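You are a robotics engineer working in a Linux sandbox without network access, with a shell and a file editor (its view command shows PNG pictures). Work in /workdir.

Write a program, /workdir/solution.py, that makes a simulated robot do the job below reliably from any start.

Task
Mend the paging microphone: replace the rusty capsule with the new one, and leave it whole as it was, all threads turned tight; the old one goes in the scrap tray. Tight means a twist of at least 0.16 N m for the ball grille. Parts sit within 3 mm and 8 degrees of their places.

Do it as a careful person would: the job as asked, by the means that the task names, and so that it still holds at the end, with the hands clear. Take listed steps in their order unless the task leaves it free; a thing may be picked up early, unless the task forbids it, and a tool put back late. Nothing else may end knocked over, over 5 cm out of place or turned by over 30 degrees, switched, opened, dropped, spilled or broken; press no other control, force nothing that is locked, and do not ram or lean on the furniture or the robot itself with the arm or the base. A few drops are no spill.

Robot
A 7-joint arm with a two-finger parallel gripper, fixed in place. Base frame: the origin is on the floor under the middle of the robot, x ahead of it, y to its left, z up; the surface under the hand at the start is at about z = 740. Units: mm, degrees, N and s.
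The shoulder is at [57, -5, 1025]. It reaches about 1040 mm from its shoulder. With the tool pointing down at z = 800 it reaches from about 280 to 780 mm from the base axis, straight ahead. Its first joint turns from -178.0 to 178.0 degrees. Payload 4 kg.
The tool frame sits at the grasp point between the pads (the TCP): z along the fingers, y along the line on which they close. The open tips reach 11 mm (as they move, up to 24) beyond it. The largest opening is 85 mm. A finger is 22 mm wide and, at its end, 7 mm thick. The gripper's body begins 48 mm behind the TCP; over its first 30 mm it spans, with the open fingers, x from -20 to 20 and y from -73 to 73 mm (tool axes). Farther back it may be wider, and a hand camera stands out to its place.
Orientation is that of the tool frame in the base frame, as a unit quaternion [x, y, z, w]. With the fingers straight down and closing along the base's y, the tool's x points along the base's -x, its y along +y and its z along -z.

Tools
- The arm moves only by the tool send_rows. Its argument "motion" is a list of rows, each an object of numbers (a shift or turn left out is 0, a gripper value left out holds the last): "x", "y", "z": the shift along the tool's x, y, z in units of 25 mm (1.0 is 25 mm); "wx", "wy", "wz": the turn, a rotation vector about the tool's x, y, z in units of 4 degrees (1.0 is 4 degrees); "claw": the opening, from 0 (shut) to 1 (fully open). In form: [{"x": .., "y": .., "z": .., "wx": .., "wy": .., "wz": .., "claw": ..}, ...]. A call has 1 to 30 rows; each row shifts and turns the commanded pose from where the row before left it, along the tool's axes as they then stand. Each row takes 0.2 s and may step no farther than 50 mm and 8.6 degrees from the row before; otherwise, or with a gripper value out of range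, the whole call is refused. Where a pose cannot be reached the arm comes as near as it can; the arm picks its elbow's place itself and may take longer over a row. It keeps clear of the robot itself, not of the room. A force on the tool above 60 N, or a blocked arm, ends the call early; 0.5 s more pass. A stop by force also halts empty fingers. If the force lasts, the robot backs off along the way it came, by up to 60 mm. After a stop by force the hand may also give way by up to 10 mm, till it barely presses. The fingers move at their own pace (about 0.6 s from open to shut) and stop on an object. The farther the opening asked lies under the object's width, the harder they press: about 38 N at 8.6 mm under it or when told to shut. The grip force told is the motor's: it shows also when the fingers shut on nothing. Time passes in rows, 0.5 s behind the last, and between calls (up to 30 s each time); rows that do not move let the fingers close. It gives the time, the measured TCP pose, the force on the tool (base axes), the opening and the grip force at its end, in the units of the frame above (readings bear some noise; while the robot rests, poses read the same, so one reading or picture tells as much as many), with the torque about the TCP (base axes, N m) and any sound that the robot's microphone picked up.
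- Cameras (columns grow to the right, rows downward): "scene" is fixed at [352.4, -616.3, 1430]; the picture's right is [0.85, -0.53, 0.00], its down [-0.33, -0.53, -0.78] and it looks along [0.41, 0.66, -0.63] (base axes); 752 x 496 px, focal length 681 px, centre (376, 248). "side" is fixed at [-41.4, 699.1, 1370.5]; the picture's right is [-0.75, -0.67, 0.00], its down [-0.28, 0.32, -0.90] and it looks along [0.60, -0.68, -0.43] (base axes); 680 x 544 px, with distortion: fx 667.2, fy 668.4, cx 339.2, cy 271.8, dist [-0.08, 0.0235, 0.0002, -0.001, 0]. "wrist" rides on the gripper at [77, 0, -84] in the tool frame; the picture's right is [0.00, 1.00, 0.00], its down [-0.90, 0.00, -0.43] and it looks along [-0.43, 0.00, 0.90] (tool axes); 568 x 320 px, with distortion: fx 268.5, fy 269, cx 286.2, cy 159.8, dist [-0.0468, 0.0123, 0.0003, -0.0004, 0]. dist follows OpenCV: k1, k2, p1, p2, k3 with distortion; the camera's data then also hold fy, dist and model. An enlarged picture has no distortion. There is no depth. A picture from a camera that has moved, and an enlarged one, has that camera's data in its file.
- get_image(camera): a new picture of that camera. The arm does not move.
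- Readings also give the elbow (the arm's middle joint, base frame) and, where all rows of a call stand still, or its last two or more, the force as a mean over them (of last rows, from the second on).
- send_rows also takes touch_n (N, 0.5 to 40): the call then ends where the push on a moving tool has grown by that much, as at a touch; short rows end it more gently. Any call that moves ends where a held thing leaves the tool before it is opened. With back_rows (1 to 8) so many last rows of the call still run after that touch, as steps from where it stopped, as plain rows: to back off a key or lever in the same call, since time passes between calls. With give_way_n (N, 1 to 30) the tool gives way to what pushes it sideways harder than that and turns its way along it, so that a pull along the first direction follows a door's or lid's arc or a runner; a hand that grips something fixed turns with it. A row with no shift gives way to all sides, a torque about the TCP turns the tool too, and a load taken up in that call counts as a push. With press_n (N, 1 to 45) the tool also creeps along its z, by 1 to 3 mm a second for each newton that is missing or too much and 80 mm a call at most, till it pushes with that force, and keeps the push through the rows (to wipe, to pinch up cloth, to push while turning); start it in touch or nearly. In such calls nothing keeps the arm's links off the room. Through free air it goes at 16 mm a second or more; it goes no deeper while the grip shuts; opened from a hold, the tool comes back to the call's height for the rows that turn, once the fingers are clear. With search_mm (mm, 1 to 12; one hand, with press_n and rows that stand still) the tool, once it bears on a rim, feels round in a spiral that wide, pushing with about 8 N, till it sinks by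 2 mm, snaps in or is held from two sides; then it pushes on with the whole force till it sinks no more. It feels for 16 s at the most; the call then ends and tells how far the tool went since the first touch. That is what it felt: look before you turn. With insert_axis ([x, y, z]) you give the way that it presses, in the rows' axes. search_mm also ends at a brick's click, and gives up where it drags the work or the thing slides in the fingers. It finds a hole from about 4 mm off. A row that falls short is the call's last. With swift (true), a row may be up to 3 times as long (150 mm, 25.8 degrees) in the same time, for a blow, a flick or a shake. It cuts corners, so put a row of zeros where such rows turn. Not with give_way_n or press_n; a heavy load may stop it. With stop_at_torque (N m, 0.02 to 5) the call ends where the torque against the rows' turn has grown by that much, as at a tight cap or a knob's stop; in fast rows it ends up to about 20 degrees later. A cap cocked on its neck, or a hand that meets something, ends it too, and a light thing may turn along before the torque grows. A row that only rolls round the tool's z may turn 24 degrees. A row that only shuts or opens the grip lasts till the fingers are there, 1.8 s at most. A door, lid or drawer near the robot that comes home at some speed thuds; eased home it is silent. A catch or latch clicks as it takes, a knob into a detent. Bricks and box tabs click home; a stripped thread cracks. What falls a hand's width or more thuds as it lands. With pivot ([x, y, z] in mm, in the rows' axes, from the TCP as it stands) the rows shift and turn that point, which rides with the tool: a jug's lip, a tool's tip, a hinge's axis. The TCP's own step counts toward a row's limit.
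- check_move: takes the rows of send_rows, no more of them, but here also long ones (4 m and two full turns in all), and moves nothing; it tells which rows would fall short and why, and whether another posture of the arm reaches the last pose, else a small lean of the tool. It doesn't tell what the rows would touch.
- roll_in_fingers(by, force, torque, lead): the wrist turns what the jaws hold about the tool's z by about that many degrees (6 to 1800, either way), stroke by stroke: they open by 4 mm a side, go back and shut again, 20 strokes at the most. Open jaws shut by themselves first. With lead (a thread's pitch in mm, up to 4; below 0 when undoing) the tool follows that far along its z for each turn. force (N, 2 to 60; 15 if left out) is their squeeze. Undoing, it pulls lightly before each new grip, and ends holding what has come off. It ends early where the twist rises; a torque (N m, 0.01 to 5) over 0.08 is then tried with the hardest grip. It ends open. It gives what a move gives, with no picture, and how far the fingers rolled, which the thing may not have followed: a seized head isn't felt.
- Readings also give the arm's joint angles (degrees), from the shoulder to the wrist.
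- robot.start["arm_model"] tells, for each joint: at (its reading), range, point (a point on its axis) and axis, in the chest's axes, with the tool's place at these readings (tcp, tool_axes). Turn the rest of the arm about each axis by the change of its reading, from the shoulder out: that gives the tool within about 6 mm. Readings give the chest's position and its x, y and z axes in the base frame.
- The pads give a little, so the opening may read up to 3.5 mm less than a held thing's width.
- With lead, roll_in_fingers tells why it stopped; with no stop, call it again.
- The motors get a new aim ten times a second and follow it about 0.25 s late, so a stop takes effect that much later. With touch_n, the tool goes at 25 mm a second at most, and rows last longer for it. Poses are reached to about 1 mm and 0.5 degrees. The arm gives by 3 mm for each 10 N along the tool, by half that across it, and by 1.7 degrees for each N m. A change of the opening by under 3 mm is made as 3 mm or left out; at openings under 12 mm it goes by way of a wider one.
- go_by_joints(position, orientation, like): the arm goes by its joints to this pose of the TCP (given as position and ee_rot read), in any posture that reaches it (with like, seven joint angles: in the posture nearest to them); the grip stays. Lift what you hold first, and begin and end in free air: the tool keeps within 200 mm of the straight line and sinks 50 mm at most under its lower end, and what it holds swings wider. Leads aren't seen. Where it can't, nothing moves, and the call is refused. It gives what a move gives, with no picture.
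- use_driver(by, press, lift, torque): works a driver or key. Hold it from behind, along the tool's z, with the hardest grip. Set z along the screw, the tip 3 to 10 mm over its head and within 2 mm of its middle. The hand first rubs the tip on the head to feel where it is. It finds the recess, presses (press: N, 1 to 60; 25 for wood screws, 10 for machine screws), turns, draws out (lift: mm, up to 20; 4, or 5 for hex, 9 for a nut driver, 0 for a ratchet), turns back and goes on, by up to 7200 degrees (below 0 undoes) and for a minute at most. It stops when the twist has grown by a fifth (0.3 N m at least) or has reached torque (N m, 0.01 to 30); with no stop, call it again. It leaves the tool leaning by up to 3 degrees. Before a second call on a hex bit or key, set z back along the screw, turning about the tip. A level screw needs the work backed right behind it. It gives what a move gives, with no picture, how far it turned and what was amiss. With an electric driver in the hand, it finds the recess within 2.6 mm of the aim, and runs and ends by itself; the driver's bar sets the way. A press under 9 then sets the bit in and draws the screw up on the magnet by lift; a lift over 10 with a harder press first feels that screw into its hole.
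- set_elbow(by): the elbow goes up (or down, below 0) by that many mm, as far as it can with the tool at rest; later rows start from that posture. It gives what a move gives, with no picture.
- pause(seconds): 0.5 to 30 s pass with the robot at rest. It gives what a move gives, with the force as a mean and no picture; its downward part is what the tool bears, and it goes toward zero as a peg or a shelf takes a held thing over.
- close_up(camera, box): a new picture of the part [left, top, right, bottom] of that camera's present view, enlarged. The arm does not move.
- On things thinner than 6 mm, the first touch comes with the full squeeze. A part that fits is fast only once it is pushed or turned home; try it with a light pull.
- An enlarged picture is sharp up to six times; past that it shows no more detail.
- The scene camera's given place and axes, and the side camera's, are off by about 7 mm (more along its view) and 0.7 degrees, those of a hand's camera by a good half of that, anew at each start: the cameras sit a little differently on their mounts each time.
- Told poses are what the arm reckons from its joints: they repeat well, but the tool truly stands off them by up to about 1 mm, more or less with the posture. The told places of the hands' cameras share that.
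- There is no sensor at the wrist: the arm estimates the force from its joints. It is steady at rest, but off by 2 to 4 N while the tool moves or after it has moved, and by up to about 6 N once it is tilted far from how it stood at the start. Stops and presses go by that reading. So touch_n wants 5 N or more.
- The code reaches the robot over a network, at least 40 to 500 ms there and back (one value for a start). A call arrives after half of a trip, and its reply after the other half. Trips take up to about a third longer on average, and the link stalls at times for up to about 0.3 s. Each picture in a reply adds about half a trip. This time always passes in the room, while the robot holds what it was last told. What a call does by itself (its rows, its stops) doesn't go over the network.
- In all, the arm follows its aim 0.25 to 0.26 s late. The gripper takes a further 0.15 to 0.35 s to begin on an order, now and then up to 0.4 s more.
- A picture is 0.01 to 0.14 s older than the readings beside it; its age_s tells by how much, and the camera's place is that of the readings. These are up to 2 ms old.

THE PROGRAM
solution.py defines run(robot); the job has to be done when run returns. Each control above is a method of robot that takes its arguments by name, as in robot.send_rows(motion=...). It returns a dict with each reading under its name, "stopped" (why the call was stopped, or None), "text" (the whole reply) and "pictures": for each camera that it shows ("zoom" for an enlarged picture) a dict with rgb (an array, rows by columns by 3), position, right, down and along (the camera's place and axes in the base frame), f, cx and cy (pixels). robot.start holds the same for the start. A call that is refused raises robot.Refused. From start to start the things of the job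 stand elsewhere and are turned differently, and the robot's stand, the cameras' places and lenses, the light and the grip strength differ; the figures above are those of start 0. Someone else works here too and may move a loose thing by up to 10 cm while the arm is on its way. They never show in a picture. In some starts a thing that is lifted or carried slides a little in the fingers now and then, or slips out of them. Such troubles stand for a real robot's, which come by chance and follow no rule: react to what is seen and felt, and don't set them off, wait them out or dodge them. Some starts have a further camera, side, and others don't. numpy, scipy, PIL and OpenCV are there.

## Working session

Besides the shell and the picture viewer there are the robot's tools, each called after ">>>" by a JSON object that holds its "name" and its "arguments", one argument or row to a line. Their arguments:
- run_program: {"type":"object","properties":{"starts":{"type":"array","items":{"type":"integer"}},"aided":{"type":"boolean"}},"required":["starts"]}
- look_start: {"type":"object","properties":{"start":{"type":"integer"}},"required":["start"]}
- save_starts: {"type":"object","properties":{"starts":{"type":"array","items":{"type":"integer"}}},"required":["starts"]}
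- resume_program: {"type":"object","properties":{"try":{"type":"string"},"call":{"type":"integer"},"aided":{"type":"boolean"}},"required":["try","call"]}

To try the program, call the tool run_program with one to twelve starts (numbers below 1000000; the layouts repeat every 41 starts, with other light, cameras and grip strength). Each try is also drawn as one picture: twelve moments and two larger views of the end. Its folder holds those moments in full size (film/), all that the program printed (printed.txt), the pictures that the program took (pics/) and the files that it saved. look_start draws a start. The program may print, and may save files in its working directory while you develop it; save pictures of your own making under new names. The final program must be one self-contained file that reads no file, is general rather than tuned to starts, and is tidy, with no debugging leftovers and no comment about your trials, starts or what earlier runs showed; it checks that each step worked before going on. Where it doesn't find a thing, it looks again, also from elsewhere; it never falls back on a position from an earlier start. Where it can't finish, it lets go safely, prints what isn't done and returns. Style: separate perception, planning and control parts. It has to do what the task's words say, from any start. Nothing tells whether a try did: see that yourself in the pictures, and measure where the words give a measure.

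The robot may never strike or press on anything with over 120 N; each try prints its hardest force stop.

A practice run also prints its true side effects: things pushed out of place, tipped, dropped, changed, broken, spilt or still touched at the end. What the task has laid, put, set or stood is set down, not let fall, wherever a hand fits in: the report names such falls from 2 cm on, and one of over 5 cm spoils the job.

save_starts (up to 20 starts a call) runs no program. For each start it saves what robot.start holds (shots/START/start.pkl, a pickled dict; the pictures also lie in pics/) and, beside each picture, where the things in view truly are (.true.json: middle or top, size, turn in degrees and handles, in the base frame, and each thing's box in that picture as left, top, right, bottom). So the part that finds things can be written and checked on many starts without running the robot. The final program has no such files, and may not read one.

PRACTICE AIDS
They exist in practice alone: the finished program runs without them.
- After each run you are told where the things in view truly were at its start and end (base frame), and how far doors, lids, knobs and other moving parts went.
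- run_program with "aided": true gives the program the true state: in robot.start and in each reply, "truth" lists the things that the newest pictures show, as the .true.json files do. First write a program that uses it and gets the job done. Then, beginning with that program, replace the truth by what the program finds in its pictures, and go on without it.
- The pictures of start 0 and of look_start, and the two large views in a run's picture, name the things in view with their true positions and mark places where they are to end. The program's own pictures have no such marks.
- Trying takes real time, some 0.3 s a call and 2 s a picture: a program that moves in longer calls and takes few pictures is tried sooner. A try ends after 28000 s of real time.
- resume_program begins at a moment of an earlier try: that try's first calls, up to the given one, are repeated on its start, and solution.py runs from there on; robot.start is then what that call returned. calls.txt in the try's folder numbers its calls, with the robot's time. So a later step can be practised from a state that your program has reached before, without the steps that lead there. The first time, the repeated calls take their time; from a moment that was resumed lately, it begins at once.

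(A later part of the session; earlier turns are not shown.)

```bash
cd /workdir && cat dev/src/30_things* dev/src/35_bench*
```

```text
# ======================================================================================
# Perception: the things of the job
# ======================================================================================

TABLE_TOP = 740.0
BOARD_TOP = TABLE_TOP + 9
TRAY_FLOOR = BOARD_TOP + 4
NECK_TOP = BOARD_TOP + 97


@dataclass(frozen=True, eq=False)
class Part:
    """A round part of the microphone. Heights along its axis are counted from its middle."""
    name: str
    shape: object               # what is fitted to the pictures
    ends: tuple                 # the shapes that tell its two ends apart
    stands_out: float           # by how much its cue exceeds that of its surroundings
    radius: float
    half_length: float
    holdable: tuple             # the stretch of its axis that the pads may hold
    grip_height: float          # the TCP's height when it is held from above
    gaps: tuple                 # by how much the fingers may open beyond its width to take it
    give: float                 # how far it is squeezed if it is soft; a hard part gets the full grip
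    seat: float                 # the height of its middle on the microphone, in the base frame

    def seated(self, microphone):
        return Pose(at_height(microphone, self.seat))

    def rest_height(self, axis):
        """The height of its middle over a level surface when it stands or lies with this axis."""
        return self.half_length if abs(axis[2]) > 0.9 else self.radius


BALL = [(24.8 * np.cos(a), 24.8 * np.sin(a)) for a in np.radians(np.arange(-48, 90, 8))]
GRILLE = Part('ball grille', Solid(revolved(*BALL, (25.7, -1.5), (25.7, 1.5)), speckle, 0.06), (), 0.1,
              radius=26, half_length=25, holdable=(-2, 2), grip_height=4, gaps=(33, 10), give=0,
              seat=BOARD_TOP + 115)
FOAM = Part('foam liner', Solid(revolved((13.5, -14.5), (13.5, 11.3), (11.4, 14.5)), yellowness, 0.06),
            (Solid(revolved((10.3, -14.5), (10.3, -14.4)), dullness, 0.08),), 0.15,
            radius=13.5, half_length=14.5, holdable=(-13, 11), grip_height=14.5, gaps=(16, 6), give=4,
            seat=BOARD_TOP + 111.5)
NEW_CAPSULE = Part('new capsule', Band(9.9, -4.6, 9.2, blueness, 0.06),
                   (Solid(revolved((4.8, -15.5), (5.5, -14.7), (5.5, -10)), dullness, 0.2),
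                    Solid(revolved((7.8, 15.4), (7.8, 15.5)), dullness, 0.2)), 0.07,
                   radius=10, half_length=15.5, holdable=(-9, 14), grip_height=20, gaps=(14, 5), give=0,
                   seat=BOARD_TOP + 106.5)
RUSTY_CAPSULE = replace(NEW_CAPSULE, name='rusty capsule', stands_out=0.08,
                        shape=Solid(revolved((5.5, -15.5), (10, -9.5), (10, 14.5), (9, 15.5)), redness, 0.02))
BASE = Solid(revolved((59.95, 6.4), (59.95, 14.7)), darkness, 0.06)


@dataclass(frozen=True, eq=False)
class Prism:
    """An upright block on the table; its footprint is a rounded rectangle, or only the wall round one."""
    centre: np.ndarray
    top: float
    rounding: float
    half_length: float = 0.0
    half_width: float = 0.0
    heading: float = 0.0
    wall: float = 0.0

    def margin(self, points):
        """The level distance from the footprint, negative inside it."""
        offset = points[..., :2] - self.centre[:2]
        along = np.abs(offset @ bearing(self.heading)[:2]) - self.half_length
        across = np.abs(offset @ bearing(self.heading + 90)[:2]) - self.half_width
        outside = np.hypot(np.maximum(along, 0), np.maximum(across, 0))
        return outside + np.minimum(np.maximum(along, across), 0) - self.rounding

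    def distance(self, points):
        margin, over = self.margin(points), points[..., 2] - self.top
        if self.wall:
            margin = np.abs(margin + self.wall / 2) - self.wall / 2
        return np.hypot(np.maximum(margin, 0), np.maximum(over, 0)) + np.minimum(np.maximum(margin, over), 0)


@dataclass(frozen=True)
class Fixture:
    """A thing on the bench that is only looked at: its form, and the cue that shows it."""
    name: str
    form: Prism
    depth: float
    measure: Callable
    contrast: float


BOARD = Fixture('board', Prism(np.zeros(3), BOARD_TOP, 1, 239, 119), 0.5, blueness, 0.02)
TRAY = Fixture('scrap tray', Prism(np.zeros(3), BOARD_TOP + 22, 8, 47, 34.5, wall=4), 20, redness, 0.08)
HOLDER = Fixture('capsule holder', Prism(np.zeros(3), BOARD_TOP + 11, 22), 0.5, whiteness, 0.1)
FOOT = Fixture('microphone', Prism(np.zeros(3), BOARD_TOP + 14, 60), 8, dullness, 0.15)


def match(views, fixture, middle, extent):
    """The place and heading, up to `extent` from the middle, where a fixture's footprint stands out most."""
    form = fixture.form
    size = np.hypot(form.half_length, form.half_width) + form.rounding
    cell = float(np.clip(size / 20, 2, 6))

    def grid(half):
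        ticks = np.arange(-int(half / cell), int(half / cell) + 1) * cell
        return np.stack([*np.meshgrid(ticks, ticks, indexing='ij'), np.zeros((len(ticks),) * 2)], -1)

    points = grid(extent + size) + at_height(middle, form.top)
    layer = np.zeros(points.shape[:2], np.float32)
    for view in views:
        pixels = view.project(points)
        cue, seen = sample(view.cue(fixture.measure, middle), pixels), view.shows(pixels)
        if seen.any():
            layer += seen * np.clip(cue - np.median(cue[seen]), -4 * fixture.contrast, 4 * fixture.contrast)
    allowed = np.abs(points - middle)[..., :2].max(-1) <= extent
    best = (-np.inf, form)
    for heading in range(0, 180, 4) if form.half_length else [0]:
        margin = replace(form, heading=heading).margin(grid(size + 5 * cell))
        inside, outside = (margin < 0) & (margin > -5 * cell), (margin >= 0) & (margin < 5 * cell)
        kernel = (inside / inside.sum() - outside / outside.sum()).astype(np.float32)
        score = np.where(allowed, cv2.filter2D(layer, -1, kernel, borderType=cv2.BORDER_CONSTANT), -np.inf)
        peak = np.unravel_index(score.argmax(), score.shape)
        if score[peak] > best[0]:
            best = (score[peak], replace(form, centre=points[peak], heading=heading))
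    return best[1]


def measure_fixture(views, fixture, middle, extent):
    """A fixture's footprint fitted to the views, or None if its outline isn't there."""
    rough = match(views, fixture, middle, extent)
    corners = box_corners((-rough.half_width, rough.half_width), (0, fixture.depth),
                          (-rough.half_length, rough.half_length))
    surface = (corners[:, None] + circle(rough.rounding, 0)[::3, [0, 2, 1]]).reshape(-1, 3)
    found = fit(views, Solid(surface, fixture.measure, fixture.contrast, play=1.5),
                Pose(rough.centre, bearing(rough.heading)), shift=(8, 8, 0), turn=(0, 0, 4), reach=10)
    if found.support < 0.5:
        return None
    return replace(rough, centre=found.pose.centre, heading=heading_of(found.pose.axis))


def measure_microphone(views, near, extent, height_slack=0):
    """The middle of the microphone's base on the board, up to `extent` from a point, or None."""
    rough = match(views, FOOT, near, extent).centre
    found = fit(views, BASE, Pose(at_height(rough, BOARD_TOP)), shift=(10, 10, height_slack), reach=10)
    return at_height(found.pose.centre, BOARD_TOP) if found.support > 0.4 else None


def holds_something(view, tray):
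    """Whether a patch the size of a capsule covers the red of the tray."""
    ticks = np.arange(-60, 60, 2.0)
    points = at_height(tray.centre, TRAY_FLOOR + 10) + np.stack(np.meshgrid(ticks, ticks, [0]), -1).reshape(-1, 3)
    pixels = view.project(points[tray.margin(points) < -tray.wall - 3])
    red = sample(view.cue(redness, tray.centre), pixels[view.shows(pixels)][None])
    return 4 * (red < 0.55 * np.median(red)).sum() > 120


def blobs(view, part, near):
    """Pixels at the middle of patches that may be this part, the likeliest first."""
    size = part.radius * view.magnification(near)
    cue = view.cue(part.shape.measure, near)
    relief = morph(cue, cv2.MORPH_TOPHAT, 3.4 * size, cv2.MORPH_RECT)
    found = []
    for level in part.stands_out * np.array([1, 2]):
        mask = morph(((relief > level) * view.open).astype(np.uint8), cv2.MORPH_OPEN, 0.2 * size)
        count, labels = cv2.connectedComponents(mask)
        for patch in (labels == i for i in range(1, count)):
            share = patch.sum() / (np.pi * size ** 2)
            if not 0.08 < share < 3.5:
                continue
            away = cv2.distanceTransform((~patch).astype(np.uint8), cv2.DIST_L2, 3)
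            inner, outer = np.percentile(cue[patch], 75), np.percentile(cue[(away > 0.3 * size) & (away < 0.8 * size)], 88)
            if inner - outer > 0.6 * part.stands_out:
                middle = np.argwhere(patch & (cue > (inner + outer) / 2)).mean(0)[::-1]
                if all(np.linalg.norm(middle - other) > size for _, other in found):
                    found.append(((inner - outer) * min(share, 0.5), middle))
    return [pixel for _, pixel in sorted(found, key=lambda item: -item[0])]


def pose_on_bench(views, part, pixel, floor):
    """The pose of a part that stands or lies at this pixel of the first view, or None if it isn't there."""
    def start(axis):
        pose = Pose(views[0].point_at(pixel, floor + part.rest_height(axis)), axis)
        outline, _ = part.shape.outline((views[0].origin - pose.centre) @ pose.frame.axes)
        middle = pose.frame.points(outline).mean(0)
        return Pose(pose.centre + views[0].point_at(pixel, middle[2]) - middle, axis)

    def merit(found):
        ends = sum(support_at(views, end, found.pose) for end in part.ends)
        return found.support + 0.5 * ends + 0.1 * (found.pose.tilt < 1)

    fits = [fit(views, part.shape, start(UP), shift=6, reach=7)]
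    if part is not GRILLE:
        fits.append(fit(views, part.shape, start(-UP), shift=6, reach=7))
        fits += [fit(views, part.shape, start(bearing(h)), shift=6, turn=25, reach=7) for h in range(0, 360, 30)]
    best = max(fits, key=merit)
    if part is RUSTY_CAPSULE and support_at(views, NEW_CAPSULE.shape, best.pose) > 0.3:
        return None
    return settled(views, part, best.pose, floor) if shown_in_all(views, part, best.pose) else None


def settled(views, part, pose, floor):
    """The pose fitted anew at the height of rest, if it is that of a part which stands or lies flat on the floor."""
    height = floor + part.rest_height(pose.axis)
    if abs(pose.centre[2] - height) > 3 or 4 < pose.tilt % 90 < 86:
        return pose
    return fit(views, part.shape, Pose(at_height(pose.centre, height), pose.axis), shift=(3, 3, 0), reach=3).pose


def shown_in_all(views, part, pose):
    return all(support_at([view], part.shape, pose) > 0.35 for view in views)


def part_on_neck(views, microphone, parts):
    """The first of these parts that shows on the microphone and its pose, or (None, None)."""
    for part in parts:
        seat = part.seated(microphone)
        fits = [fit(views, part.shape, Pose(seat.centre + lift * UP), shift=(2, 2, 6), reach=5,
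                    turn=0 if part is GRILLE else 3) for lift in (0, 12, 24)]
        best = max(fits, key=lambda found: found.support)
        if shown_in_all(views, part, best.pose):
            return part, best.pose
    return None, None


@dataclass
class Bench:
    """What has been seen of the bench."""
    board: Prism
    microphone: np.ndarray
    tray: Prism = None
    holder: Prism = None
    stack: list = field(default_factory=list)       # the parts on the microphone, from below
    loose: dict = field(default_factory=dict)       # the last seen poses of the parts that are not
    blocked: list = field(default_factory=list)     # spots on which nothing could be set down

    @property
    def away(self):
        """The level direction across the board that leads away from the robot."""
        across = bearing(self.board.heading + 90)
        return across * np.sign(across @ self.board.centre)

    @property
    def summit(self):
        """The height of the microphone as it stands now."""
        return max([NECK_TOP] + [part.seat + part.half_length for part in self.stack])

    def place(self, back, left):
        """A point on the table, measured from the middle of the board."""
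        return at_height(self.board.centre + back * self.away + left * np.cross(UP, self.away), TABLE_TOP)

    def floor(self, point):
        if self.in_tray(point):
            return TRAY_FLOOR
        if self.holder and self.holder.margin(point) < -self.holder.rounding / 2:
            return self.holder.top - 6.5
        return BOARD_TOP if self.board.margin(point) < 0 else TABLE_TOP

    def in_tray(self, point):
        return self.tray is not None and self.tray.margin(point) < -self.tray.wall

    def in_work_area(self, point):
        """Whether a point is on or round the board, and short of whatever stands behind it."""
        offset = point - self.board.centre
        back, aside = offset @ self.away, abs(offset @ np.cross(UP, self.away))
        return -420 < back < 140 and aside < (350 if back > -40 else 520)

    def surfaces(self):
        """What things rest on."""
        found = [Prism(self.board.centre, TABLE_TOP, 5000), self.board]
        return found + ([replace(self.tray, top=TRAY_FLOOR, wall=0)] if self.tray else [])

    def obstacles(self, without=None):
        microphone = [(60, BOARD_TOP + 15), (52, BOARD_TOP + 19), (40, BOARD_TOP + 23), (19, NECK_TOP - 7), (13.5, NECK_TOP)]
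        microphone += [(part.radius, part.seat + part.half_length) for part in self.stack if part is not without]
        found = [Prism(self.microphone, top, radius) for radius, top in microphone]
        found += [Prism(pose.centre, pose.centre[2] + part.rest_height(pose.axis), part.radius,
                        part.half_length * np.hypot(*pose.axis[:2]) / 2, heading=heading_of(pose.axis))
                  for part, pose in self.loose.items() if part is not without]
        return found + [self.behind()] + [prism for prism in (self.tray, self.holder) if prism]

    def behind(self):
        """The space behind the board, where other things stand."""
        return replace(self.board, centre=self.place(345, 0), top=1010, half_length=700, half_width=200)

    def headroom(self):
        """What a travelling hand keeps out of: the space of the loose things, and that round the microphone."""
        return [Prism(self.board.centre, BOARD_TOP + 62, 5000), Prism(self.microphone, self.summit + 14, 55),
                self.behind()]

    def sightings(self, view, part):
        """The points of the work area at which this view may show the part, the likeliest first."""
        height = BOARD_TOP + part.radius
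        points = [view.point_at(pixel, height) for pixel in blobs(view, part, view.point_at(view.size / 2, height))]
        return [point for point in points if self.in_work_area(point)]
```

```bash
cd /workdir && cat dev/src/38* dev/src/40* dev/src/42* dev/src/44*
```

```text
class Eyes:
    """Takes the pictures, and knows how the wrist camera truly sits on the hand."""

    def __init__(self, robot, arm):
        self.robot, self.arm = robot, arm
        self.first_hand, self.first_view = arm.frame, View(robot.start['pictures']['wrist'])

    def fixed(self):
        return [View(self.robot.get_image(camera=name)['pictures'][name])
                for name in self.robot.start['pictures'] if name != 'wrist']

    def wide(self):
        return self._wrist_view(self.robot.get_image(camera='wrist')['pictures']['wrist'])

    def close(self, point, half_size):
        """An enlarged wrist picture of what lies within half_size of the point."""
        point = self.first_hand.points(self.arm.frame.to_tool(Pose(point)).centre)
        pixel, half = self.first_view.project(point), half_size * self.first_view.magnification(point)
        low = np.clip(pixel - half, 0, self.first_view.size - 24)
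        high = np.clip(pixel + half, low + 24, self.first_view.size)
        box = [int(edge) for edge in (*low, *high)]
        return self._wrist_view(self.robot.close_up(camera='wrist', box=box)['pictures']['zoom'])

    def calibrate(self, views, microphone):
        """Fits the camera's mount, and the microphone's place, to views of its base from all round."""
        found = fit(views, BASE, Pose(microphone), shift=(10, 10, 0), reach=10, remount=(4, 4, 6, 0.4, 0.4, 0.4))
        if found.support < 0.5:
            return None
        self.first_view.remount(found.mount)
        return found.pose.centre

    def _wrist_view(self, picture):
        view = View(picture, self.first_view.mount)
        view.hide_fingers(self.arm.frame, self.arm.width)
        return view


# ======================================================================================
# Planning: paths
# ======================================================================================

SHOULDER = np.array([60.0, 0.0, 1025.0])


def azimuth(point):
    return heading_of(point - SHOULDER)


def tool_axes(heading, lean=np.zeros(3)):
    """The tool pointing down with its camera toward the heading, then turned by the level rotation vector `lean`."""
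    return rotation(lean) @ np.column_stack([bearing(heading), bearing(heading - 90), -UP])


def attitude(frame):
    """The inverse of tool_axes: the camera's heading from the arm's own, and the lean."""
    lean = swing(-UP, frame.axes[:, 2])
    return wrapped(heading_of(lean.T @ frame.axes[:, 0]) - azimuth(frame.origin)), rotation_vector(lean)


def above(point, z, twist=0.0):
    """The tool pointing down over a point, its camera `twist` degrees from facing away from the robot."""
    return Frame(at_height(point, z), tool_axes(azimuth(point) + twist))


def turn_between(a, b):
    return float(np.linalg.norm(rotation_vector(a.axes.T @ b.axes)))


def straight_path(start, goal, step, turn):
    """Frames along the straight line, on which the camera never swings past the side that faces the robot."""
    (twist0, lean0), (twist1, lean1) = attitude(start), attitude(goal)
    heading0, heading1 = twist0 + azimuth(start.origin), twist1 + azimuth(goal.origin)
    sweep = np.hypot(heading1 - heading0, np.linalg.norm(lean1 - lean0))
    count = max(1, int(np.ceil(max(np.linalg.norm(goal.origin - start.origin) / step, sweep / turn))))
    return [Frame(start.origin + share * (goal.origin - start.origin),
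                  tool_axes(heading0 + share * (heading1 - heading0), lean0 + share * (lean1 - lean0)))
            for share in np.arange(1, count + 1) / count]


def rows_through(frames):
    rows = []
    for a, b in zip(frames, frames[1:]):
        values = [*((b.origin - a.origin) @ a.axes / 25), *(rotation_vector(a.axes.T @ b.axes) / 4)]
        rows.append(dict(zip(('x', 'y', 'z', 'wx', 'wy', 'wz'), np.round(values, 6).tolist())))
    return rows


# ======================================================================================
# Planning: room for the hand, and ease for the arm
# ======================================================================================

UPPER_ARM, FOREARM, HAND_LENGTH = 421.0, 314.0, 310.0
PAD_HALF_WIDTH, PAD_LENGTH = 11.0, 37.0


def box_points(xs, ys, zs, spacing):
    ticks = [np.linspace(low, high, int(np.ceil(abs(high - low) / spacing)) + 1) for low, high in (xs, ys, zs)]
    return box_corners(*ticks)


HAND_BODY = np.vstack([box_points((-20, 20), (-73, 73), (-78, -48), 20),
                       box_points((-43, 43), (-43, 43), (-300, -78), 24),
                       box_points((-62, -40), (-25, 25), (-130, -90), 20),
                       box_points((62, 98), (-18, 18), (-115, -82), 18),
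                       box_points((40, 80), (-45, 45), (-165, -140), 20)])


@cache
def finger_points(opening):
    tip, inner, across = fingertip_reach(opening), opening / 2, (-PAD_HALF_WIDTH, PAD_HALF_WIDTH)
    finger = np.vstack([box_points(across, (inner, inner + 7.5), (tip - 4, tip), 4),
                        box_points(across, (inner, inner + 15), (tip - PAD_LENGTH, tip - 6), 8),
                        box_points((-20, 20), (inner, inner + 32), (-48, tip - 33), 14)])
    return np.vstack([finger, finger * [1, -1, 1]])


def clearance(points, prisms):
    return min(float(prism.distance(points).min()) for prism in prisms)


def room(bench, part, frame, opening, width):
    """The room to spare round the hand as it closes on a part, or opens from it; negative if there is none."""
    fingers = frame.points(np.vstack([finger_points(opening), finger_points(width)]))
    surfaces, obstacles = bench.surfaces(), bench.obstacles(without=part)
    if clearance(fingers, surfaces) < 1.4:
        return -1.0
    return min(clearance(fingers, obstacles) - 1.2, clearance(frame.points(HAND_BODY), surfaces + obstacles) - 10)


def strain(frame):
    """How awkward a pose is for the arm with its elbow up: near 0 when easy, over 1 when too much."""
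    along = frame.axes[:, 2]
    line = frame.origin - HAND_LENGTH * along - SHOULDER
    span = np.linalg.norm(line)
    level = unit(np.cross(UP, line))
    sag = np.arccos(np.clip((span ** 2 + FOREARM ** 2 - UPPER_ARM ** 2) / (2 * span * FOREARM), -1, 1))
    forearm = rotation(level * np.degrees(sag)) @ unit(line)
    hinge = unit(np.cross(forearm, along))
    loads = [(span - 530) / 187, (angle_between(forearm, along) - 65) / 47, angle_between(hinge, level) / 125,
             angle_between(hinge, -frame.axes[:, 1]) / 160, attitude(frame)[0] / 155]
    return float(np.sum(np.power(loads, 6)))


def lean_of(frame):
    return angle_between(frame.axes[:, 2], -UP)


def roll_of(frame):
    """How far from level the line is on which the fingers close, as a sine."""
    return abs(frame.axes[2, 1])


def travel_height(bench, start, goal, load):
    """The lowest height at which the tool, with the points of what it carries, passes over everything."""
    points = np.vstack([finger_points(0), finger_points(85), HAND_BODY, load])
    path = [start] + straight_path(start, goal, 25, 15)
    height, headroom = min(start.origin[2], goal.origin[2]), bench.headroom()
    while height < 1060 and any(clearance(frame.at_height(height).points(points), headroom) < 0 for frame in path):
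        height += 8
    return height


def viewpoint(bench, target, distance, twist, lean=0.0):
    """The tool aimed at a target from above; it leans outward as far as the arm needs, and keeps off everything."""
    def aimed(angle, back):
        axes = tool_axes(azimuth(target) + twist, angle * bearing(azimuth(target) - 90))
        return Frame(target - back * axes[:, 2], axes)

    def fits(frame):
        span = np.linalg.norm(frame.origin - HAND_LENGTH * frame.axes[:, 2] - SHOULDER)
        points = frame.points(np.vstack([finger_points(0), finger_points(85), HAND_BODY]))
        return span < 690 and (bench is None or clearance(points, bench.headroom()) >= 0)

    options = [aimed(lean + more, distance + back) for back in range(0, 200, 20) for more in range(0, 31, 5)]
    return next(filter(fits, options), options[-1])


# ======================================================================================
# Planning: grasps and places
# ======================================================================================

@dataclass(frozen=True, eq=False)
class Grip:
    """A way to hold a part: its pose in the tool frame, and its width between the pads."""
    part: Part
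    pose: Pose
    width: float
    weakness: float = 0.0
    leaves_end_free: bool = True

    @property
    def from_above(self):
        return self.pose.axis[2] < -0.8

    @property
    def squeeze(self):
        """The opening to ask for."""
        return self.width - self.part.give if self.part.give else 0.0

    @property
    def points(self):
        """The rims of the held part, in the tool frame."""
        part = self.part
        return self.pose.frame.points(revolved((part.radius, -part.half_length), (part.radius, part.half_length))[::6])

    def frames(self, target, most_lean):
        """The tool frames in which the held part has the target pose, all round its axis."""
        turns = rotation(np.outer(np.arange(0, 360, 10), UP))
        return [Frame(target.centre - axes @ self.pose.centre, axes)
                for axes in frame_about(target.axis) @ turns @ frame_about(self.pose.axis).T
                if -axes[2, 2] >= np.cos(np.radians(most_lean))]


@dataclass(frozen=True)
class Grasp:
    grip: Grip
    frame: Frame
    opening: float
    cost: float

    @property
    def way_out(self):
        """The steepest direction in which the part leaves the open fingers."""
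        closing = self.frame.axes[:, 1]
        return unit(UP - closing * (closing @ UP))


def top_grip(part):
    return Grip(part, Pose(part.grip_height * UP, -UP), 2 * part.radius)


def side_grips(part):
    """Grips across the part, with the fingers slanted to its axis and the camera looking at its side."""
    width, (low, high) = 2 * part.radius, part.holdable
    tip, run = fingertip_reach(width), np.arange(-40, 40, 0.5)
    forms = [*itertools.product((15, 30), (12, 15)),
             *itertools.product((40, 50, 60, 75, 90, 110, 135, -90, -110, -130), (4, 6, 8))]
    for slant, depth in forms:
        axis = rotation([0, slant, 0]) @ -UP
        deeper = unit(UP - axis * axis[2])
        line = deeper * (tip * deeper[2] + PAD_HALF_WIDTH * abs(deeper[0]) - depth) + np.outer(run, axis)
        chord = line[(np.abs(line[:, 0]) <= PAD_HALF_WIDTH) & (line[:, 2] <= tip)]
        half = len(chord) / 4
        for station in np.arange(low + 2, high, 3.0):
            held = min(station + half, high) - max(station - half, low)
            centre = chord.mean(0) - station * axis
            lowest = ((finger_points(width) - centre) @ axis).min()
            if held >= 7:
                yield Grip(part, Pose(centre, axis), width, 6 / held + 2 / depth, lowest > low + 1.5)


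def rough_grips(part):
    """Grips from end to end, or askew, which serve to take a part out of a tight place."""
    angles = (90, -90) if part.give else (90, -90, 20, -20, 160, -160, 35, -35, 145, -145, 75, -75, 105, -105)
    for depth, offset, angle in itertools.product((5, 8), (0, -4, 4), angles):
        axis = bearing(angle)
        width = 2 * float(np.abs(axis[:2]) @ [part.radius, part.half_length])
        pose = Pose(np.array([offset, 0, fingertip_reach(width) - depth]), axis)
        yield Grip(part, pose, width, 1 + 2 / depth + abs(offset) / 10 + 3 * abs(axis[0] * axis[1]), False)


def easiest_frame(bench, grip, targets, most_lean, most_strain):
    """The tool frame that brings a held part to one of the target poses with the least strain, or None."""
    frames = [frame for target in targets for frame in grip.frames(target, most_lean)]
    for frame in sorted(frames, key=lambda frame: strain(frame) + 3 * roll_of(frame)):
        if strain(frame) < most_strain and room(bench, grip.part, frame, grip.width + 10, grip.width) >= 0:
            return frame
    return None


def plan_mounting(bench, grip):
    """The tool frame that holds the part in its seat on the microphone, or None if the grip is no good for it."""
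    if not grip.leaves_end_free:
        return None
    return easiest_frame(bench, grip, [grip.part.seated(bench.microphone)], 76, 1)


def plan_setting_down(bench, grip, spot):
    """The tool frame that stands the part on a spot, or else lays it there so that it is easy to take up."""
    axes = [UP] if grip.from_above else [bearing(azimuth(spot) + side * 110) for side in (-1, 1)]
    targets = [Pose(at_height(spot, bench.floor(spot) + grip.part.rest_height(axis)), axis) for axis in axes]
    return easiest_frame(bench, grip, targets, 52, 3)


def sequel_cost(bench, grip):
    """How awkward it is to bring a part held like this to where it belongs; None if it can't even be put down."""
    if grip.part is RUSTY_CAPSULE:
        frame = plan_setting_down(bench, grip, bench.tray.centre)
    else:
        frame = plan_mounting(bench, grip)
    if frame:
        return strain(frame) + lean_of(frame) / 50
    frame = plan_setting_down(bench, grip, parking_spots(bench, grip.part)[0])
    return frame and 4.5 + strain(frame)


def plan_grasps(bench, part, pose):
    """The grasps of a loose part, the best first."""
    grips = [top_grip(part)] if part is GRILLE else [top_grip(part), *side_grips(part), *rough_grips(part)]
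    options = []
    for grip in grips:
        frames = [frame for frame in grip.frames(pose, 52) if roll_of(frame) < 0.45 and strain(frame) < 3]
        sequel = sequel_cost(bench, grip) if frames else None
        for frame in frames if sequel is not None else []:
            cost = grip.weakness + sequel + strain(frame) + 4 * roll_of(frame)
            options += [Grasp(grip, frame, min(grip.width + gap, 85), cost + 5 / gap) for gap in part.gaps]
    grasps = []
    for grasp in sorted(options, key=lambda grasp: grasp.cost):
        spare = min(room(bench, part, grasp.frame.shifted(back * grasp.way_out), grasp.opening, grasp.grip.width)
                    for back in (0, 10))
        if spare >= 0:
            grasps.append(replace(grasp, cost=grasp.cost + 1 / (1 + spare)))
        if len(grasps) >= 12:
            break
    return sorted(grasps, key=lambda grasp: grasp.cost)


def parking_spots(bench, part):
    """Spots on the table in front of the board, those with the most room round them first."""
    spots = [bench.place(back, left) for back in (-185, -200) for left in (120, -120, 0, 60, -60, 180, -180)]
    others = [pose.centre for other, pose in bench.loose.items() if other is not part] + bench.blocked
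    return sorted(spots, key=lambda spot: -min([115] + [level_distance(spot, other) for other in others]))
```

```bash
cd /workdir && cat dev/src/50* dev/src/60* dev/src/62*
```

```text
# ======================================================================================
# Control: the arm
# ======================================================================================

class Mishap(Exception):
    """A step has not gone as planned, so that the bench has to be looked at anew."""


class Arm:
    """Moves the tool; keeps the pose that was commanded, the latest reading and the sounds that were heard."""
    ROW_SHIFT, ROW_TURN, ROW_ROLL = 25.0, 7.5, 23.0

    def __init__(self, robot):
        self.robot = robot
        self.reading = robot.start
        self.aim, self.aim_checks = self.frame, 1
        self.sounds = []

    @property
    def frame(self):
        return Frame(np.array(self.reading['position'], float), Rotation.from_quat(self.reading['ee_rot']).as_matrix())

    @property
    def width(self):
        return self.reading['gripper_width']

    @property
    def squeeze(self):
        return self.reading['finger_force']

    @property
    def torque(self):
        """The torque about the vertical that the work puts on the tool."""
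        return self.reading['ft_torque'][2]

    def _call(self, control, **arguments):
        """Works a control of the robot and tells why it was stopped, if it was."""
        try:
            self.reading = control(**arguments)
        except self.robot.Refused as refusal:
            raise Mishap(f'a move was refused ({refusal})') from refusal
        for line in self.reading['text'].splitlines():
            if line.startswith('heard'):
                self.sounds += re.findall(r'snap|pop', line)
        return self.reading['stopped']

    def _lose_aim(self):
        self.aim, self.aim_checks = self.frame, 0

    def check_aim(self):
        """In free air the measured pose scatters about the commanded one, so it corrects the record of that."""
        gap, turn = self.frame.origin - self.aim.origin, rotation_vector(self.frame.axes @ self.aim.axes.T)
        self.aim_checks = 1 if np.linalg.norm(gap) > 3 or np.linalg.norm(turn) > 2 else min(self.aim_checks + 1, 4)
        self.aim = Frame(self.aim.origin + gap / self.aim_checks, rotation(turn / self.aim_checks) @ self.aim.axes)

    def follow(self, frames, **options):
        """Runs through the frames and tells why the tool was stopped, if it was."""
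        for first in range(0, len(frames), 30):
            start, leg = self.aim, frames[first:first + 30]
            stopped = self._call(self.robot.send_rows, motion=rows_through([start] + leg), **options)
            self.aim = leg[-1]
            if stopped and 'lies on the row' in stopped:
                way = unit(leg[-1].origin - start.origin)
                self.aim = start.shifted(way * (way @ (self.frame.origin - start.origin)))
            elif stopped or 'press_n' in options or 'give_way_n' in options:
                self._lose_aim()
            if stopped:
                return stopped
        return None

    def move(self, goal, step=ROW_SHIFT, **options):
        """Goes to a goal in free air."""
        stopped = self.follow(straight_path(self.aim, goal, step, self.ROW_TURN), **options)
        if stopped:
            raise Mishap(stopped)
        self.check_aim()

    def rise(self, by, step=ROW_SHIFT, **options):
        self.move(self.aim.shifted(by * UP), step, **options)

    def relax(self):
        """Aims at where the tool is, so that it no longer pulls sideways on a fixed thing that it holds."""
        self.follow([Frame(at_height(self.frame.origin, self.aim.origin[2]), self.aim.axes)])

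    def feel(self, goal, force, step=3.0):
        """Goes toward a goal until the tool meets this force; tells whether it was stopped."""
        return bool(self.follow(straight_path(self.aim, goal, step, self.ROW_TURN), touch_n=force))

    def press_down(self, force, rows, **options):
        down = (-UP @ self.aim.axes).tolist()
        return self.follow([self.aim] * rows, press_n=force, insert_axis=down, **options)

    def roll(self, degrees, step=ROW_ROLL, sink=0.0, **options):
        """Turns the tool about its own z, while it sinks along it."""
        shares = np.linspace(0, 1, int(np.ceil(abs(degrees) / step)) + 1)[1:]
        return self.follow([Frame(self.aim.points(share * sink * UP), self.aim.axes @ rotation(share * degrees * UP))
                            for share in shares], **options)

    def grip(self, opening):
        for _ in range(3):
            if not self._call(self.robot.send_rows, motion=[{'claw': min(opening / 85, 1.0)}]):
                return
            self._lose_aim()

    def can_follow(self, goals):
        """Whether the arm reaches all the way through these goals."""
        path = [self.aim]
        for goal in goals:
            path += straight_path(path[-1], goal, 70, 25)
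        return 'fall short' not in self.robot.check_move(motion=rows_through(path)[:30])['text']

    def go_by_joints(self, goal):
        """Goes to a goal high over the bench, with the elbow up and the wrist in the middle of its range."""
        self._call(self.robot.go_by_joints, position=goal.origin.tolist(),
                   orientation=Rotation.from_matrix(goal.axes).as_quat().tolist(),
                   like=[azimuth(goal.origin), 30, 0, 70, 0, 80, 0])
        self._lose_aim()


# ======================================================================================
# Control: carrying
# ======================================================================================

class Carrier:
    """Takes the hand over the bench, closes it on parts and puts them down."""
    STAND_OFF = 45.0

    def __init__(self, arm, bench):
        self.arm, self.bench = arm, bench
        self.grip = None

    def waypoints(self, goal):
        """Up, across and down to a goal."""
        start = self.arm.aim
        height = travel_height(self.bench, start, goal, self.grip.points if self.grip else np.zeros((0, 3)))
        return [frame.at_height(max(frame.origin[2], height)) for frame in (start, goal)] + [goal]

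    def travel(self, goal):
        for waypoint in self.waypoints(goal):
            if np.linalg.norm(waypoint.origin - self.arm.aim.origin) > 1 or turn_between(waypoint, self.arm.aim) > 1:
                self.arm.move(waypoint)

    def can_reach(self, frame):
        return self.arm.can_follow(self.waypoints(frame.shifted(self.STAND_OFF * UP)) + [frame])

    def approach(self, frame):
        """Goes the last stretch to a grasp with open fingers, ready to stop at a touch."""
        if self.arm.feel(frame, 8, step=5):
            raise Mishap('the hand met something on its way to a grasp')

    def close_on(self, grip):
        """Shuts the fingers and tells whether they found the part between them."""
        self.arm.grip(grip.squeeze)
        if grip.part.give:
            return self.arm.squeeze > 0.8 or self.arm.width > grip.squeeze + 1
        return 2 * grip.part.radius - 4.5 < self.arm.width < grip.width + 3

    def take_hold(self, grip, pose):
        """Notes that the fingers now hold a part which they have closed on at this pose."""
        centre = self.arm.frame.to_tool(pose).centre * [1, 0, 1]
        self.grip = replace(grip, pose=Pose(centre, grip.pose.axis))
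        self.bench.loose.pop(grip.part, None)

    def lower(self, frame, beyond):
        """Lowers what is held to a frame, and a little beyond, until it rests; tells how high above it that is."""
        for _ in range(3):
            before = self.arm.frame.origin[2]
            stopped = self.arm.feel(frame.shifted(-beyond * UP), 6)
            height = self.arm.frame.origin[2]
            if not stopped or height < frame.origin[2] + 2 or before - height < 2:
                break
        return self.arm.frame.origin[2] - frame.origin[2]

    def let_go(self, gap=12):
        self.arm.grip(self.arm.width + gap)
        self.grip = None
        self.arm.rise(self.STAND_OFF)

    def set_down(self, spots):
        """Sets what is held down on the first of these spots that takes it."""
        for spot in spots:
            frame = plan_setting_down(self.bench, self.grip, spot)
            if frame is None or not self.can_reach(frame):
                continue
            self.travel(frame.shifted(32 * UP))
            if self.lower(frame, beyond=5) < 14:
                self.bench.loose[self.grip.part] = frame.to_base(self.grip.pose)
                self.let_go()
                return
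            self.bench.blocked.append(spot)
        raise Mishap(f'there is no room to set the {self.grip.part.name} down')

    def park(self):
        self.set_down(parking_spots(self.bench, self.grip.part))


# ======================================================================================
# Control: looking
# ======================================================================================

def survey(arm, eyes):
    """Finds the board roughly with the fixed cameras, then the board and the microphone from above."""
    hint = match(eyes.fixed(), BOARD, np.array([600, 0, BOARD_TOP]), 450).centre
    for aside, nearer in ((0, 0), (0, 120), (-200, 60), (200, 60), (-400, 100), (400, 100)):
        spot = hint + [-nearer, aside, 0]
        arm.go_by_joints(viewpoint(None, spot, 325, twist=0, lean=20))
        views = [eyes.wide()]
        board = match(views, BOARD, spot, 250)
        microphone = measure_microphone(views, board.centre, 220, height_slack=10)
        if microphone is not None:
            return Bench(board, microphone, stack=[RUSTY_CAPSULE, FOAM, GRILLE])
    raise Mishap('the microphone is nowhere to be seen')


class Scout:
    """Takes the wrist camera to where things can be seen, and keeps the record of the bench up to date."""

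    def __init__(self, carrier, eyes):
        self.carrier, self.eyes, self.bench = carrier, eyes, carrier.bench
        self.calibrated = False

    def face(self, point, distance, twist, lean=0):
        self.carrier.travel(viewpoint(self.bench, point, distance, twist, lean))

    def both_sides(self):
        """Two headings of the camera that tell depth between them, the nearer one first."""
        return (55, -55) if attitude(self.carrier.arm.aim)[0] > 0 else (-55, 55)

    def calibrate(self):
        """Looks at the microphone from all round, which tells the camera's mount and the layout of the board."""
        bench, views = self.bench, []
        for distance, twist in ((280, 0), (280, 120), (190, 120), (190, 0), (280, -120), (190, -120)):
            self.face(bench.microphone, distance, twist)
            views.append(self.eyes.wide())
        microphone = self.eyes.calibrate(views, bench.microphone)
        if microphone is None:
            raise Mishap('the microphone does not show clearly')
        self.calibrated = True
        bench.microphone = microphone
        bench.board = measure_fixture(views, BOARD, bench.board.centre, 60) or bench.board
        bench.tray = measure_fixture(views, TRAY, bench.board.centre, 260)
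        bench.holder = measure_fixture(views, HOLDER, bench.board.centre, 260)
        sightings = [point for view in views for point in bench.sightings(view, NEW_CAPSULE)[:1]]
        if sightings:
            bench.loose[NEW_CAPSULE] = Pose(np.median(sightings, axis=0))

    def lookouts(self, near=None):
        """Wide views, first of the surroundings of a point, then of the whole work area from several sides."""
        if near is not None:
            self.face(at_height(near, BOARD_TOP), 260, 0, lean=15)
            yield self.eyes.wide()
        for back, left, twist in ((0, 0, 0), (-180, 0, 0), (-60, -150, 90), (-60, 150, -90), (-60, 0, 140),
                                  (-60, -260, -60), (-60, 260, 60)):
            self.face(self.bench.place(back, left), 290, twist, lean=15)
            yield self.eyes.wide()

    def find_microphone(self, twist):
        """Measures the microphone's place from right above, after a search if it is no longer there."""
        bench, lookouts = self.bench, self.lookouts(self.bench.microphone)
        while True:
            self.face(bench.microphone, 190, twist)
            view = self.eyes.close(bench.microphone + 10 * UP, 72)
            found = fit([view], BASE, Pose(bench.microphone), shift=(6, 6, 0), reach=7)
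            if found.support > 0.5:
                bench.microphone = found.pose.centre
                return
            places = (measure_microphone([view], bench.microphone, 150) for view in lookouts)
            place = next((place for place in places if place is not None), None)
            if place is None:
                raise Mishap('the microphone is nowhere to be seen')
            bench.microphone = place

    def find_tray(self):
        bench = self.bench
        near = bench.tray.centre if bench.tray else None
        for view in self.lookouts(near):
            tray = measure_fixture([view], TRAY, bench.board.centre, 330)
            if tray:
                bench.tray = tray
                return view
        raise Mishap('the scrap tray is nowhere to be seen')

    def inspect_neck(self):
        """The uppermost part on the microphone and its pose; (None, None) for the rusty capsule or for none."""
        parts = (GRILLE, FOAM) if RUSTY_CAPSULE in self.bench.stack else (GRILLE, FOAM, NEW_CAPSULE)
        views = []
        for twist in self.both_sides():
            self.find_microphone(twist)
            views.append(self.eyes.close(at_height(self.bench.microphone, GRILLE.seat), 38))
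        return part_on_neck(views, self.bench.microphone, parts)

    def sees_foam_under_grille(self):
        """Whether the foam liner stands on the microphone, under the grille that the hand has lifted off it."""
        view = self.eyes.close(at_height(self.bench.microphone, GRILLE.seat), 38)
        held = self.carrier.arm.frame.to_base(self.carrier.grip.pose)
        view.hide(held.frame.points(1.06 * GRILLE.shape.surface))
        return part_on_neck([view], self.bench.microphone, [FOAM])[0] is FOAM

    def sees_scrap_in_tray(self):
        view = self.find_tray()
        return holds_something(view, self.bench.tray)

    def examine(self, part, point):
        """The pose of a loose part that is about at this point, or None if it is not."""
        first, second = self.both_sides()
        self.face(point, 110, first)
        views = [self.eyes.close(point, part.radius + 24)]
        pixels = blobs(views[0], part, point)
        if not pixels:
            return None
        point = views[0].point_at(pixels[0], point[2])
        self.face(point, 110, second)
        views.append(self.eyes.close(point, part.radius + 24))
        return pose_on_bench(views, part, pixels[0], self.bench.floor(point))

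    def find(self, part):
        """The pose of a loose part, which is looked for where it was last seen and then everywhere."""
        last = self.bench.loose.pop(part, None)
        leads = (point for view in self.lookouts(last and last.centre) for point in self.bench.sightings(view, part)[:3])
        for point in itertools.chain([last.centre] if last else [], leads):
            pose = self.examine(part, point)
            if pose:
                self.bench.loose[part] = pose
                return pose
        raise Mishap(f'the {part.name} is nowhere to be seen')

    def look_again(self, part, pose):
        """A loose part's pose as seen from where the hand is now, provided that it has stayed in its place."""
        views = [self.eyes.close(pose.centre, part.radius + 14)]
        found = fit(views, part.shape, pose, shift=(3, 3, 0), turn=(0, 0, 4), reach=4)
        if not shown_in_all(views, part, found.pose) or level_distance(found.pose.centre, pose.centre) > 4:
            raise Mishap(f'the {part.name} has been moved')
        return found.pose
```

```bash
cd /workdir && cat dev/src/70*
```

```text
# ======================================================================================
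# Control: the job
# ======================================================================================

class Repair:
    """Looks at the microphone, does the step that is due, and so on until the job is done."""
    STROKE, PITCH = 300.0, 1.0
    TIGHT = 0.3         # N m, with a margin over the 0.16 that are asked
    MOST_STEPS, MOST_REPEATS = 40, 4

    def __init__(self, arm, eyes, bench):
        self.arm, self.bench = arm, bench
        self.carrier = Carrier(arm, bench)
        self.scout = Scout(self.carrier, eyes)
        self.top_pose = None
        self.scrapped = False
        self.tight = False

    # ---- the state of the job ----

    @property
    def snapped(self):
        """Whether the capsule in the socket was last heard to snap home."""
        return [sound for sound in self.arm.sounds if sound in ('snap', 'pop')][-1:] == ['snap']

    @property
    def top_is_seated(self):
        seat = self.bench.stack[-1].seated(self.bench.microphone)
        return abs(self.top_pose.centre[2] - seat.centre[2]) < 2.2 and self.top_pose.tilt < 6

    def left_to_do(self):
        stack = self.bench.stack
        done = {'the rusty capsule is not in the scrap tray': self.scrapped,
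                'the new capsule is not fitted': NEW_CAPSULE in stack and self.snapped,
                'the foam liner is not on': FOAM in stack,
                'the ball grille is not on': GRILLE in stack,
                'the ball grille is not tight': self.tight and GRILLE in stack and self.top_is_seated}
        return [what for what, is_done in done.items() if not is_done]

    def review(self):
        """Brings the record of what is on the microphone in line with what is seen."""
        stack = self.bench.stack
        part, pose = self.scout.inspect_neck()
        if part is None:
            stack[:] = [RUSTY_CAPSULE] if RUSTY_CAPSULE in stack else []
        elif part in stack:
            del stack[stack.index(part) + 1:]
        else:
            stack.append(part)
            self.bench.loose.pop(part, None)
        self.top_pose = pose or RUSTY_CAPSULE.seated(self.bench.microphone)

    def next_step(self):
        stack = self.bench.stack
        if RUSTY_CAPSULE in stack:
            return self.take_off
        if not self.scrapped:
            return self.scrap
        if not stack:
            return self.fit_capsule
        if stack == [NEW_CAPSULE]:
            return self.fit_foam if self.snapped else self.press_capsule
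        if stack[:2] != [NEW_CAPSULE, FOAM] or not self.snapped:
            return self.take_off
        if GRILLE not in stack:
            return self.fit_grille if self.top_is_seated else self.take_off
        if not self.tight:
            return self.tighten
        return None if self.top_is_seated else self.take_off

    def work(self):
        """Goes on until the job is done, or the same mishap has come too often."""
        mishaps = Counter()
        for _ in range(self.MOST_STEPS):
            try:
                if self.advance():
                    return
            except Mishap as mishap:
                print(f'Mishap: {mishap}')
                mishaps[str(mishap)] += 1
                with suppress(Mishap):
                    self.back_off()
                if mishaps[str(mishap)] >= self.MOST_REPEATS:
                    return

    def advance(self):
        """Does the step that is due; tells whether none was left."""
        if not self.scout.calibrated:
            self.scout.calibrate()
        if self.carrier.grip:
            self.carrier.park()
        self.review()
        step = self.next_step()
        if step:
            step()
            return False
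        self.scrapped = self.scout.sees_scrap_in_tray()
        return self.scrapped

    def withdraw(self):
        """Sets down what the hand may still hold, and takes the hand away from the bench."""
        with suppress(Mishap):
            if self.carrier.grip:
                self.carrier.park()
            self.carrier.travel(above(self.bench.place(-185, 0), 1000))

    def back_off(self):
        """Frees the hand after a mishap; a part that it still holds stays in it."""
        grip = self.carrier.grip
        if grip and not self.carrier.close_on(grip):
            self.bench.loose[grip.part] = Pose(at_height(self.arm.frame.origin, BOARD_TOP + grip.part.radius))
            self.carrier.grip = None
        if self.carrier.grip:
            self.arm.rise(self.carrier.STAND_OFF)
        else:
            self.carrier.let_go()

    # ---- taking apart ----

    def take_off(self):
        part = self.bench.stack[-1]
        self.tight = False
        if part is GRILLE:
            self.unscrew()
        elif not self.pull_off(part):
            return
        if part is RUSTY_CAPSULE:
            self.put_in_tray()
        else:
            self.carrier.park()

    def grip_top_part(self, twist, opening):
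        """Closes the hand on the uppermost part from above; tells whether it is there."""
        grip = top_grip(self.bench.stack[-1])
        frame = above(self.bench.microphone, self.top_pose.centre[2] + grip.part.grip_height, twist)
        self.arm.grip(opening)
        self.carrier.travel(frame.shifted(self.carrier.STAND_OFF * UP))
        self.carrier.approach(frame)
        return self.carrier.close_on(grip)

    def lift_top_part(self, over_seat):
        part = self.bench.stack.pop()
        self.carrier.grip = top_grip(part)
        self.arm.move(self.arm.aim.at_height(part.seat + over_seat), step=8)

    def unscrew(self):
        """Turns the grille off stroke by stroke. Each stroke begins with a light pull, to feel whether it is free."""
        start = -self.STROKE / 2
        if not self.grip_top_part(start, 85):
            raise Mishap('the fingers did not close on the ball grille')
        height, rise = self.top_pose.centre[2] + GRILLE.grip_height, self.PITCH * self.STROKE / 360
        for _ in range(10):
            self.arm.relax()
            if not self.arm.feel(self.arm.aim.shifted(7 * UP), 6, step=2):
                self.lift_grille(height)
                return
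            self.arm.roll(-self.STROKE, sink=-rise)
            height += rise
            self.regrip(height, start)
        raise Mishap('the ball grille does not come off')

    def lift_grille(self, height):
        """Lifts the free grille off. Should the foam liner come along in it, it is put back and lifted anew."""
        for twist in (-60, 60, 0, None):
            self.lift_top_part(81)
            if FOAM not in self.bench.stack or twist is None or self.scout.sees_foam_under_grille():
                return
            self.scout.find_microphone(twist)
            self.lower_grille(above(self.bench.microphone, height, twist))
            self.regrip(height, twist)
            self.arm.relax()

    def regrip(self, height, twist):
        """Lets the grille go, turns the hand back to this twist and takes it again."""
        self.arm.grip(2 * GRILLE.radius + 14)
        self.arm.roll(attitude(self.arm.aim)[0] - twist)
        self.arm.check_aim()
        self.arm.move(above(self.bench.microphone, height, twist))
        if not self.carrier.close_on(top_grip(GRILLE)):
            raise Mishap('the fingers did not close on the ball grille')

    def pull_off(self, part):
        """Pulls the foam or a capsule straight off; tells whether it was there."""
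        if not self.grip_top_part(0, 2 * part.radius + 20):
            if part is not RUSTY_CAPSULE:
                raise Mishap(f'the fingers did not close on the {part.name}')
            self.bench.stack.pop()
            self.carrier.let_go()
            return False
        self.lift_top_part(60)
        return True

    def put_in_tray(self):
        self.scout.find_tray()
        tray = self.bench.tray
        self.carrier.set_down([tray.centre + along * bearing(tray.heading) for along in (0, 15, -15)])

    def scrap(self):
        """Makes sure that the rusty capsule is in the tray, or else brings it there."""
        self.scrapped = self.scout.sees_scrap_in_tray()
        if not self.scrapped:
            self.pick_up(RUSTY_CAPSULE)
            self.put_in_tray()

    # ---- putting together ----

    def pick_up(self, part):
        carrier = self.carrier
        pose = self.scout.find(part)
        grasps = plan_grasps(self.bench, part, pose)
        grasp = next((grasp for grasp in grasps if carrier.can_reach(grasp.frame)), None)
        if grasp is None:
            raise Mishap(f'the {part.name} cannot be taken where it lies')
        self.arm.grip(grasp.opening)
        carrier.travel(grasp.frame.shifted(carrier.STAND_OFF * grasp.way_out))
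        seen = self.scout.look_again(part, pose)
        carrier.approach(grasp.frame.shifted(seen.centre - pose.centre))
        if not carrier.close_on(grasp.grip):
            raise Mishap(f'the fingers did not close on the {part.name}')
        carrier.take_hold(grasp.grip, seen)
        self.arm.rise(carrier.STAND_OFF, step=10)

    def seating_frame(self, twist):
        """The tool frame in which the part in the hand would be seated; with no twist given, the easiest one."""
        grip = self.carrier.grip
        if twist is None:
            return plan_mounting(self.bench, grip)
        axes = above(self.bench.microphone, 0, twist).axes
        return Frame(grip.part.seated(self.bench.microphone).centre - axes @ grip.pose.centre, axes)

    def bring_over_neck(self, twist=None):
        """Holds the part in the hand right over its seat, and gives the frame in which it would be seated.

        A part that cannot be mounted as it is held is set down to be taken anew; the result is then None.
        """
        part, frame = self.carrier.grip.part, self.seating_frame(twist)
        if frame and self.carrier.can_reach(frame):
            self.scout.find_microphone(attitude(frame)[0])
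            frame = self.seating_frame(twist)
        if not (frame and self.carrier.can_reach(frame)):
            self.carrier.park()
            return None
        self.carrier.travel(frame.shifted((self.bench.summit + 14 - part.seat + part.half_length) * UP))
        return frame

    def leave_on_neck(self):
        self.bench.stack.append(self.carrier.grip.part)
        self.carrier.let_go()

    def fit_capsule(self):
        self.pick_up(NEW_CAPSULE)
        frame = self.bring_over_neck()
        if frame is None:
            return
        if self.carrier.lower(frame, beyond=2) > 3:
            self.arm.press_down(10, rows=3, search_mm=4)
            if self.arm.frame.origin[2] > frame.origin[2] + 3:
                raise Mishap('the new capsule did not go into its socket')
        self.leave_on_neck()

    def press_capsule(self):
        """Presses the capsule home with the tips of the shut fingers."""
        top = self.top_pose.centre[2] + NEW_CAPSULE.half_length
        frame = above(self.bench.microphone, top + fingertip_reach(0))
        self.arm.grip(0)
        self.carrier.travel(frame.shifted(16 * UP))
        self.carrier.lower(frame, beyond=3)
        self.arm.press_down(32, rows=4)
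        self.arm.rise(self.carrier.STAND_OFF)
        self.arm.grip(50)

    def fit_foam(self):
        self.pick_up(FOAM)
        frame = self.bring_over_neck()
        if frame is None:
            return
        if self.carrier.lower(frame, beyond=1.5) > 4:
            raise Mishap('the foam liner did not slide over the capsule')
        self.leave_on_neck()

    def fit_grille(self):
        self.pick_up(GRILLE)
        frame = self.bring_over_neck(twist=self.STROKE / 2)
        if frame is None:
            return
        self.lower_grille(frame)
        self.arm.roll(self.STROKE, press_n=5, stop_at_torque=0.35)
        self.screw_down(turned=self.STROKE)

    def lower_grille(self, frame):
        """Lowers the grille in the hand over the foam liner until it stands on the thread."""
        if self.carrier.lower(frame, beyond=0) > 12:
            self.arm.press_down(6, rows=3, search_mm=4)
            if self.arm.frame.origin[2] > frame.origin[2] + 12:
                raise Mishap('the ball grille did not slide over the foam liner')
        self.bench.stack.append(GRILLE)
        self.carrier.grip = None

    def tighten(self):
        if not self.grip_top_part(self.STROKE / 2, 85):
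            raise Mishap('the fingers did not close on the ball grille')
        self.screw_down(turned=np.inf)

    def screw_down(self, turned):
        """Turns the grille on, slowly where its seat may be near, until it is tight."""
        for _ in range(12):
            self.regrip(GRILLE.seat + GRILLE.grip_height + 1, self.STROKE / 2)
            step = 4 if turned > 1.5 * self.STROKE else 15
            turned += self.STROKE
            if self.arm.roll(self.STROKE, step, sink=2.5, stop_at_torque=0.3) and self.nip_up():
                self.tight = True
                self.carrier.let_go()
                return
        raise Mishap('the ball grille does not get tight')

    def nip_up(self):
        """Turns on by small steps as long as the grille resists; tells whether it came to bear the tight twist."""
        for _ in range(6):
            twist = self.try_twist()
            if twist > self.TIGHT:
                return True
            if twist < self.TIGHT / 3 or attitude(self.arm.aim)[0] < -self.STROKE / 2:
                break
            self.carrier.close_on(top_grip(GRILLE))
        return False

    def try_twist(self):
        """Turns a little further and lets the grille go; the fall of the torque is the twist that it bore."""
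        self.arm.roll(4, step=2)
        held = self.arm.torque
        self.arm.grip(2 * GRILLE.radius + 14)
        return held - self.arm.torque


def run(robot):
    arm = Arm(robot)
    eyes = Eyes(robot, arm)
    try:
        repair = Repair(arm, eyes, survey(arm, eyes))
    except Mishap as mishap:
        print(f'Nothing is done: {mishap}.')
        return
    repair.work()
    repair.withdraw()
    left = repair.left_to_do()
    print(f"Not done: {'; '.join(left)}." if left else 'The microphone is mended.')
```

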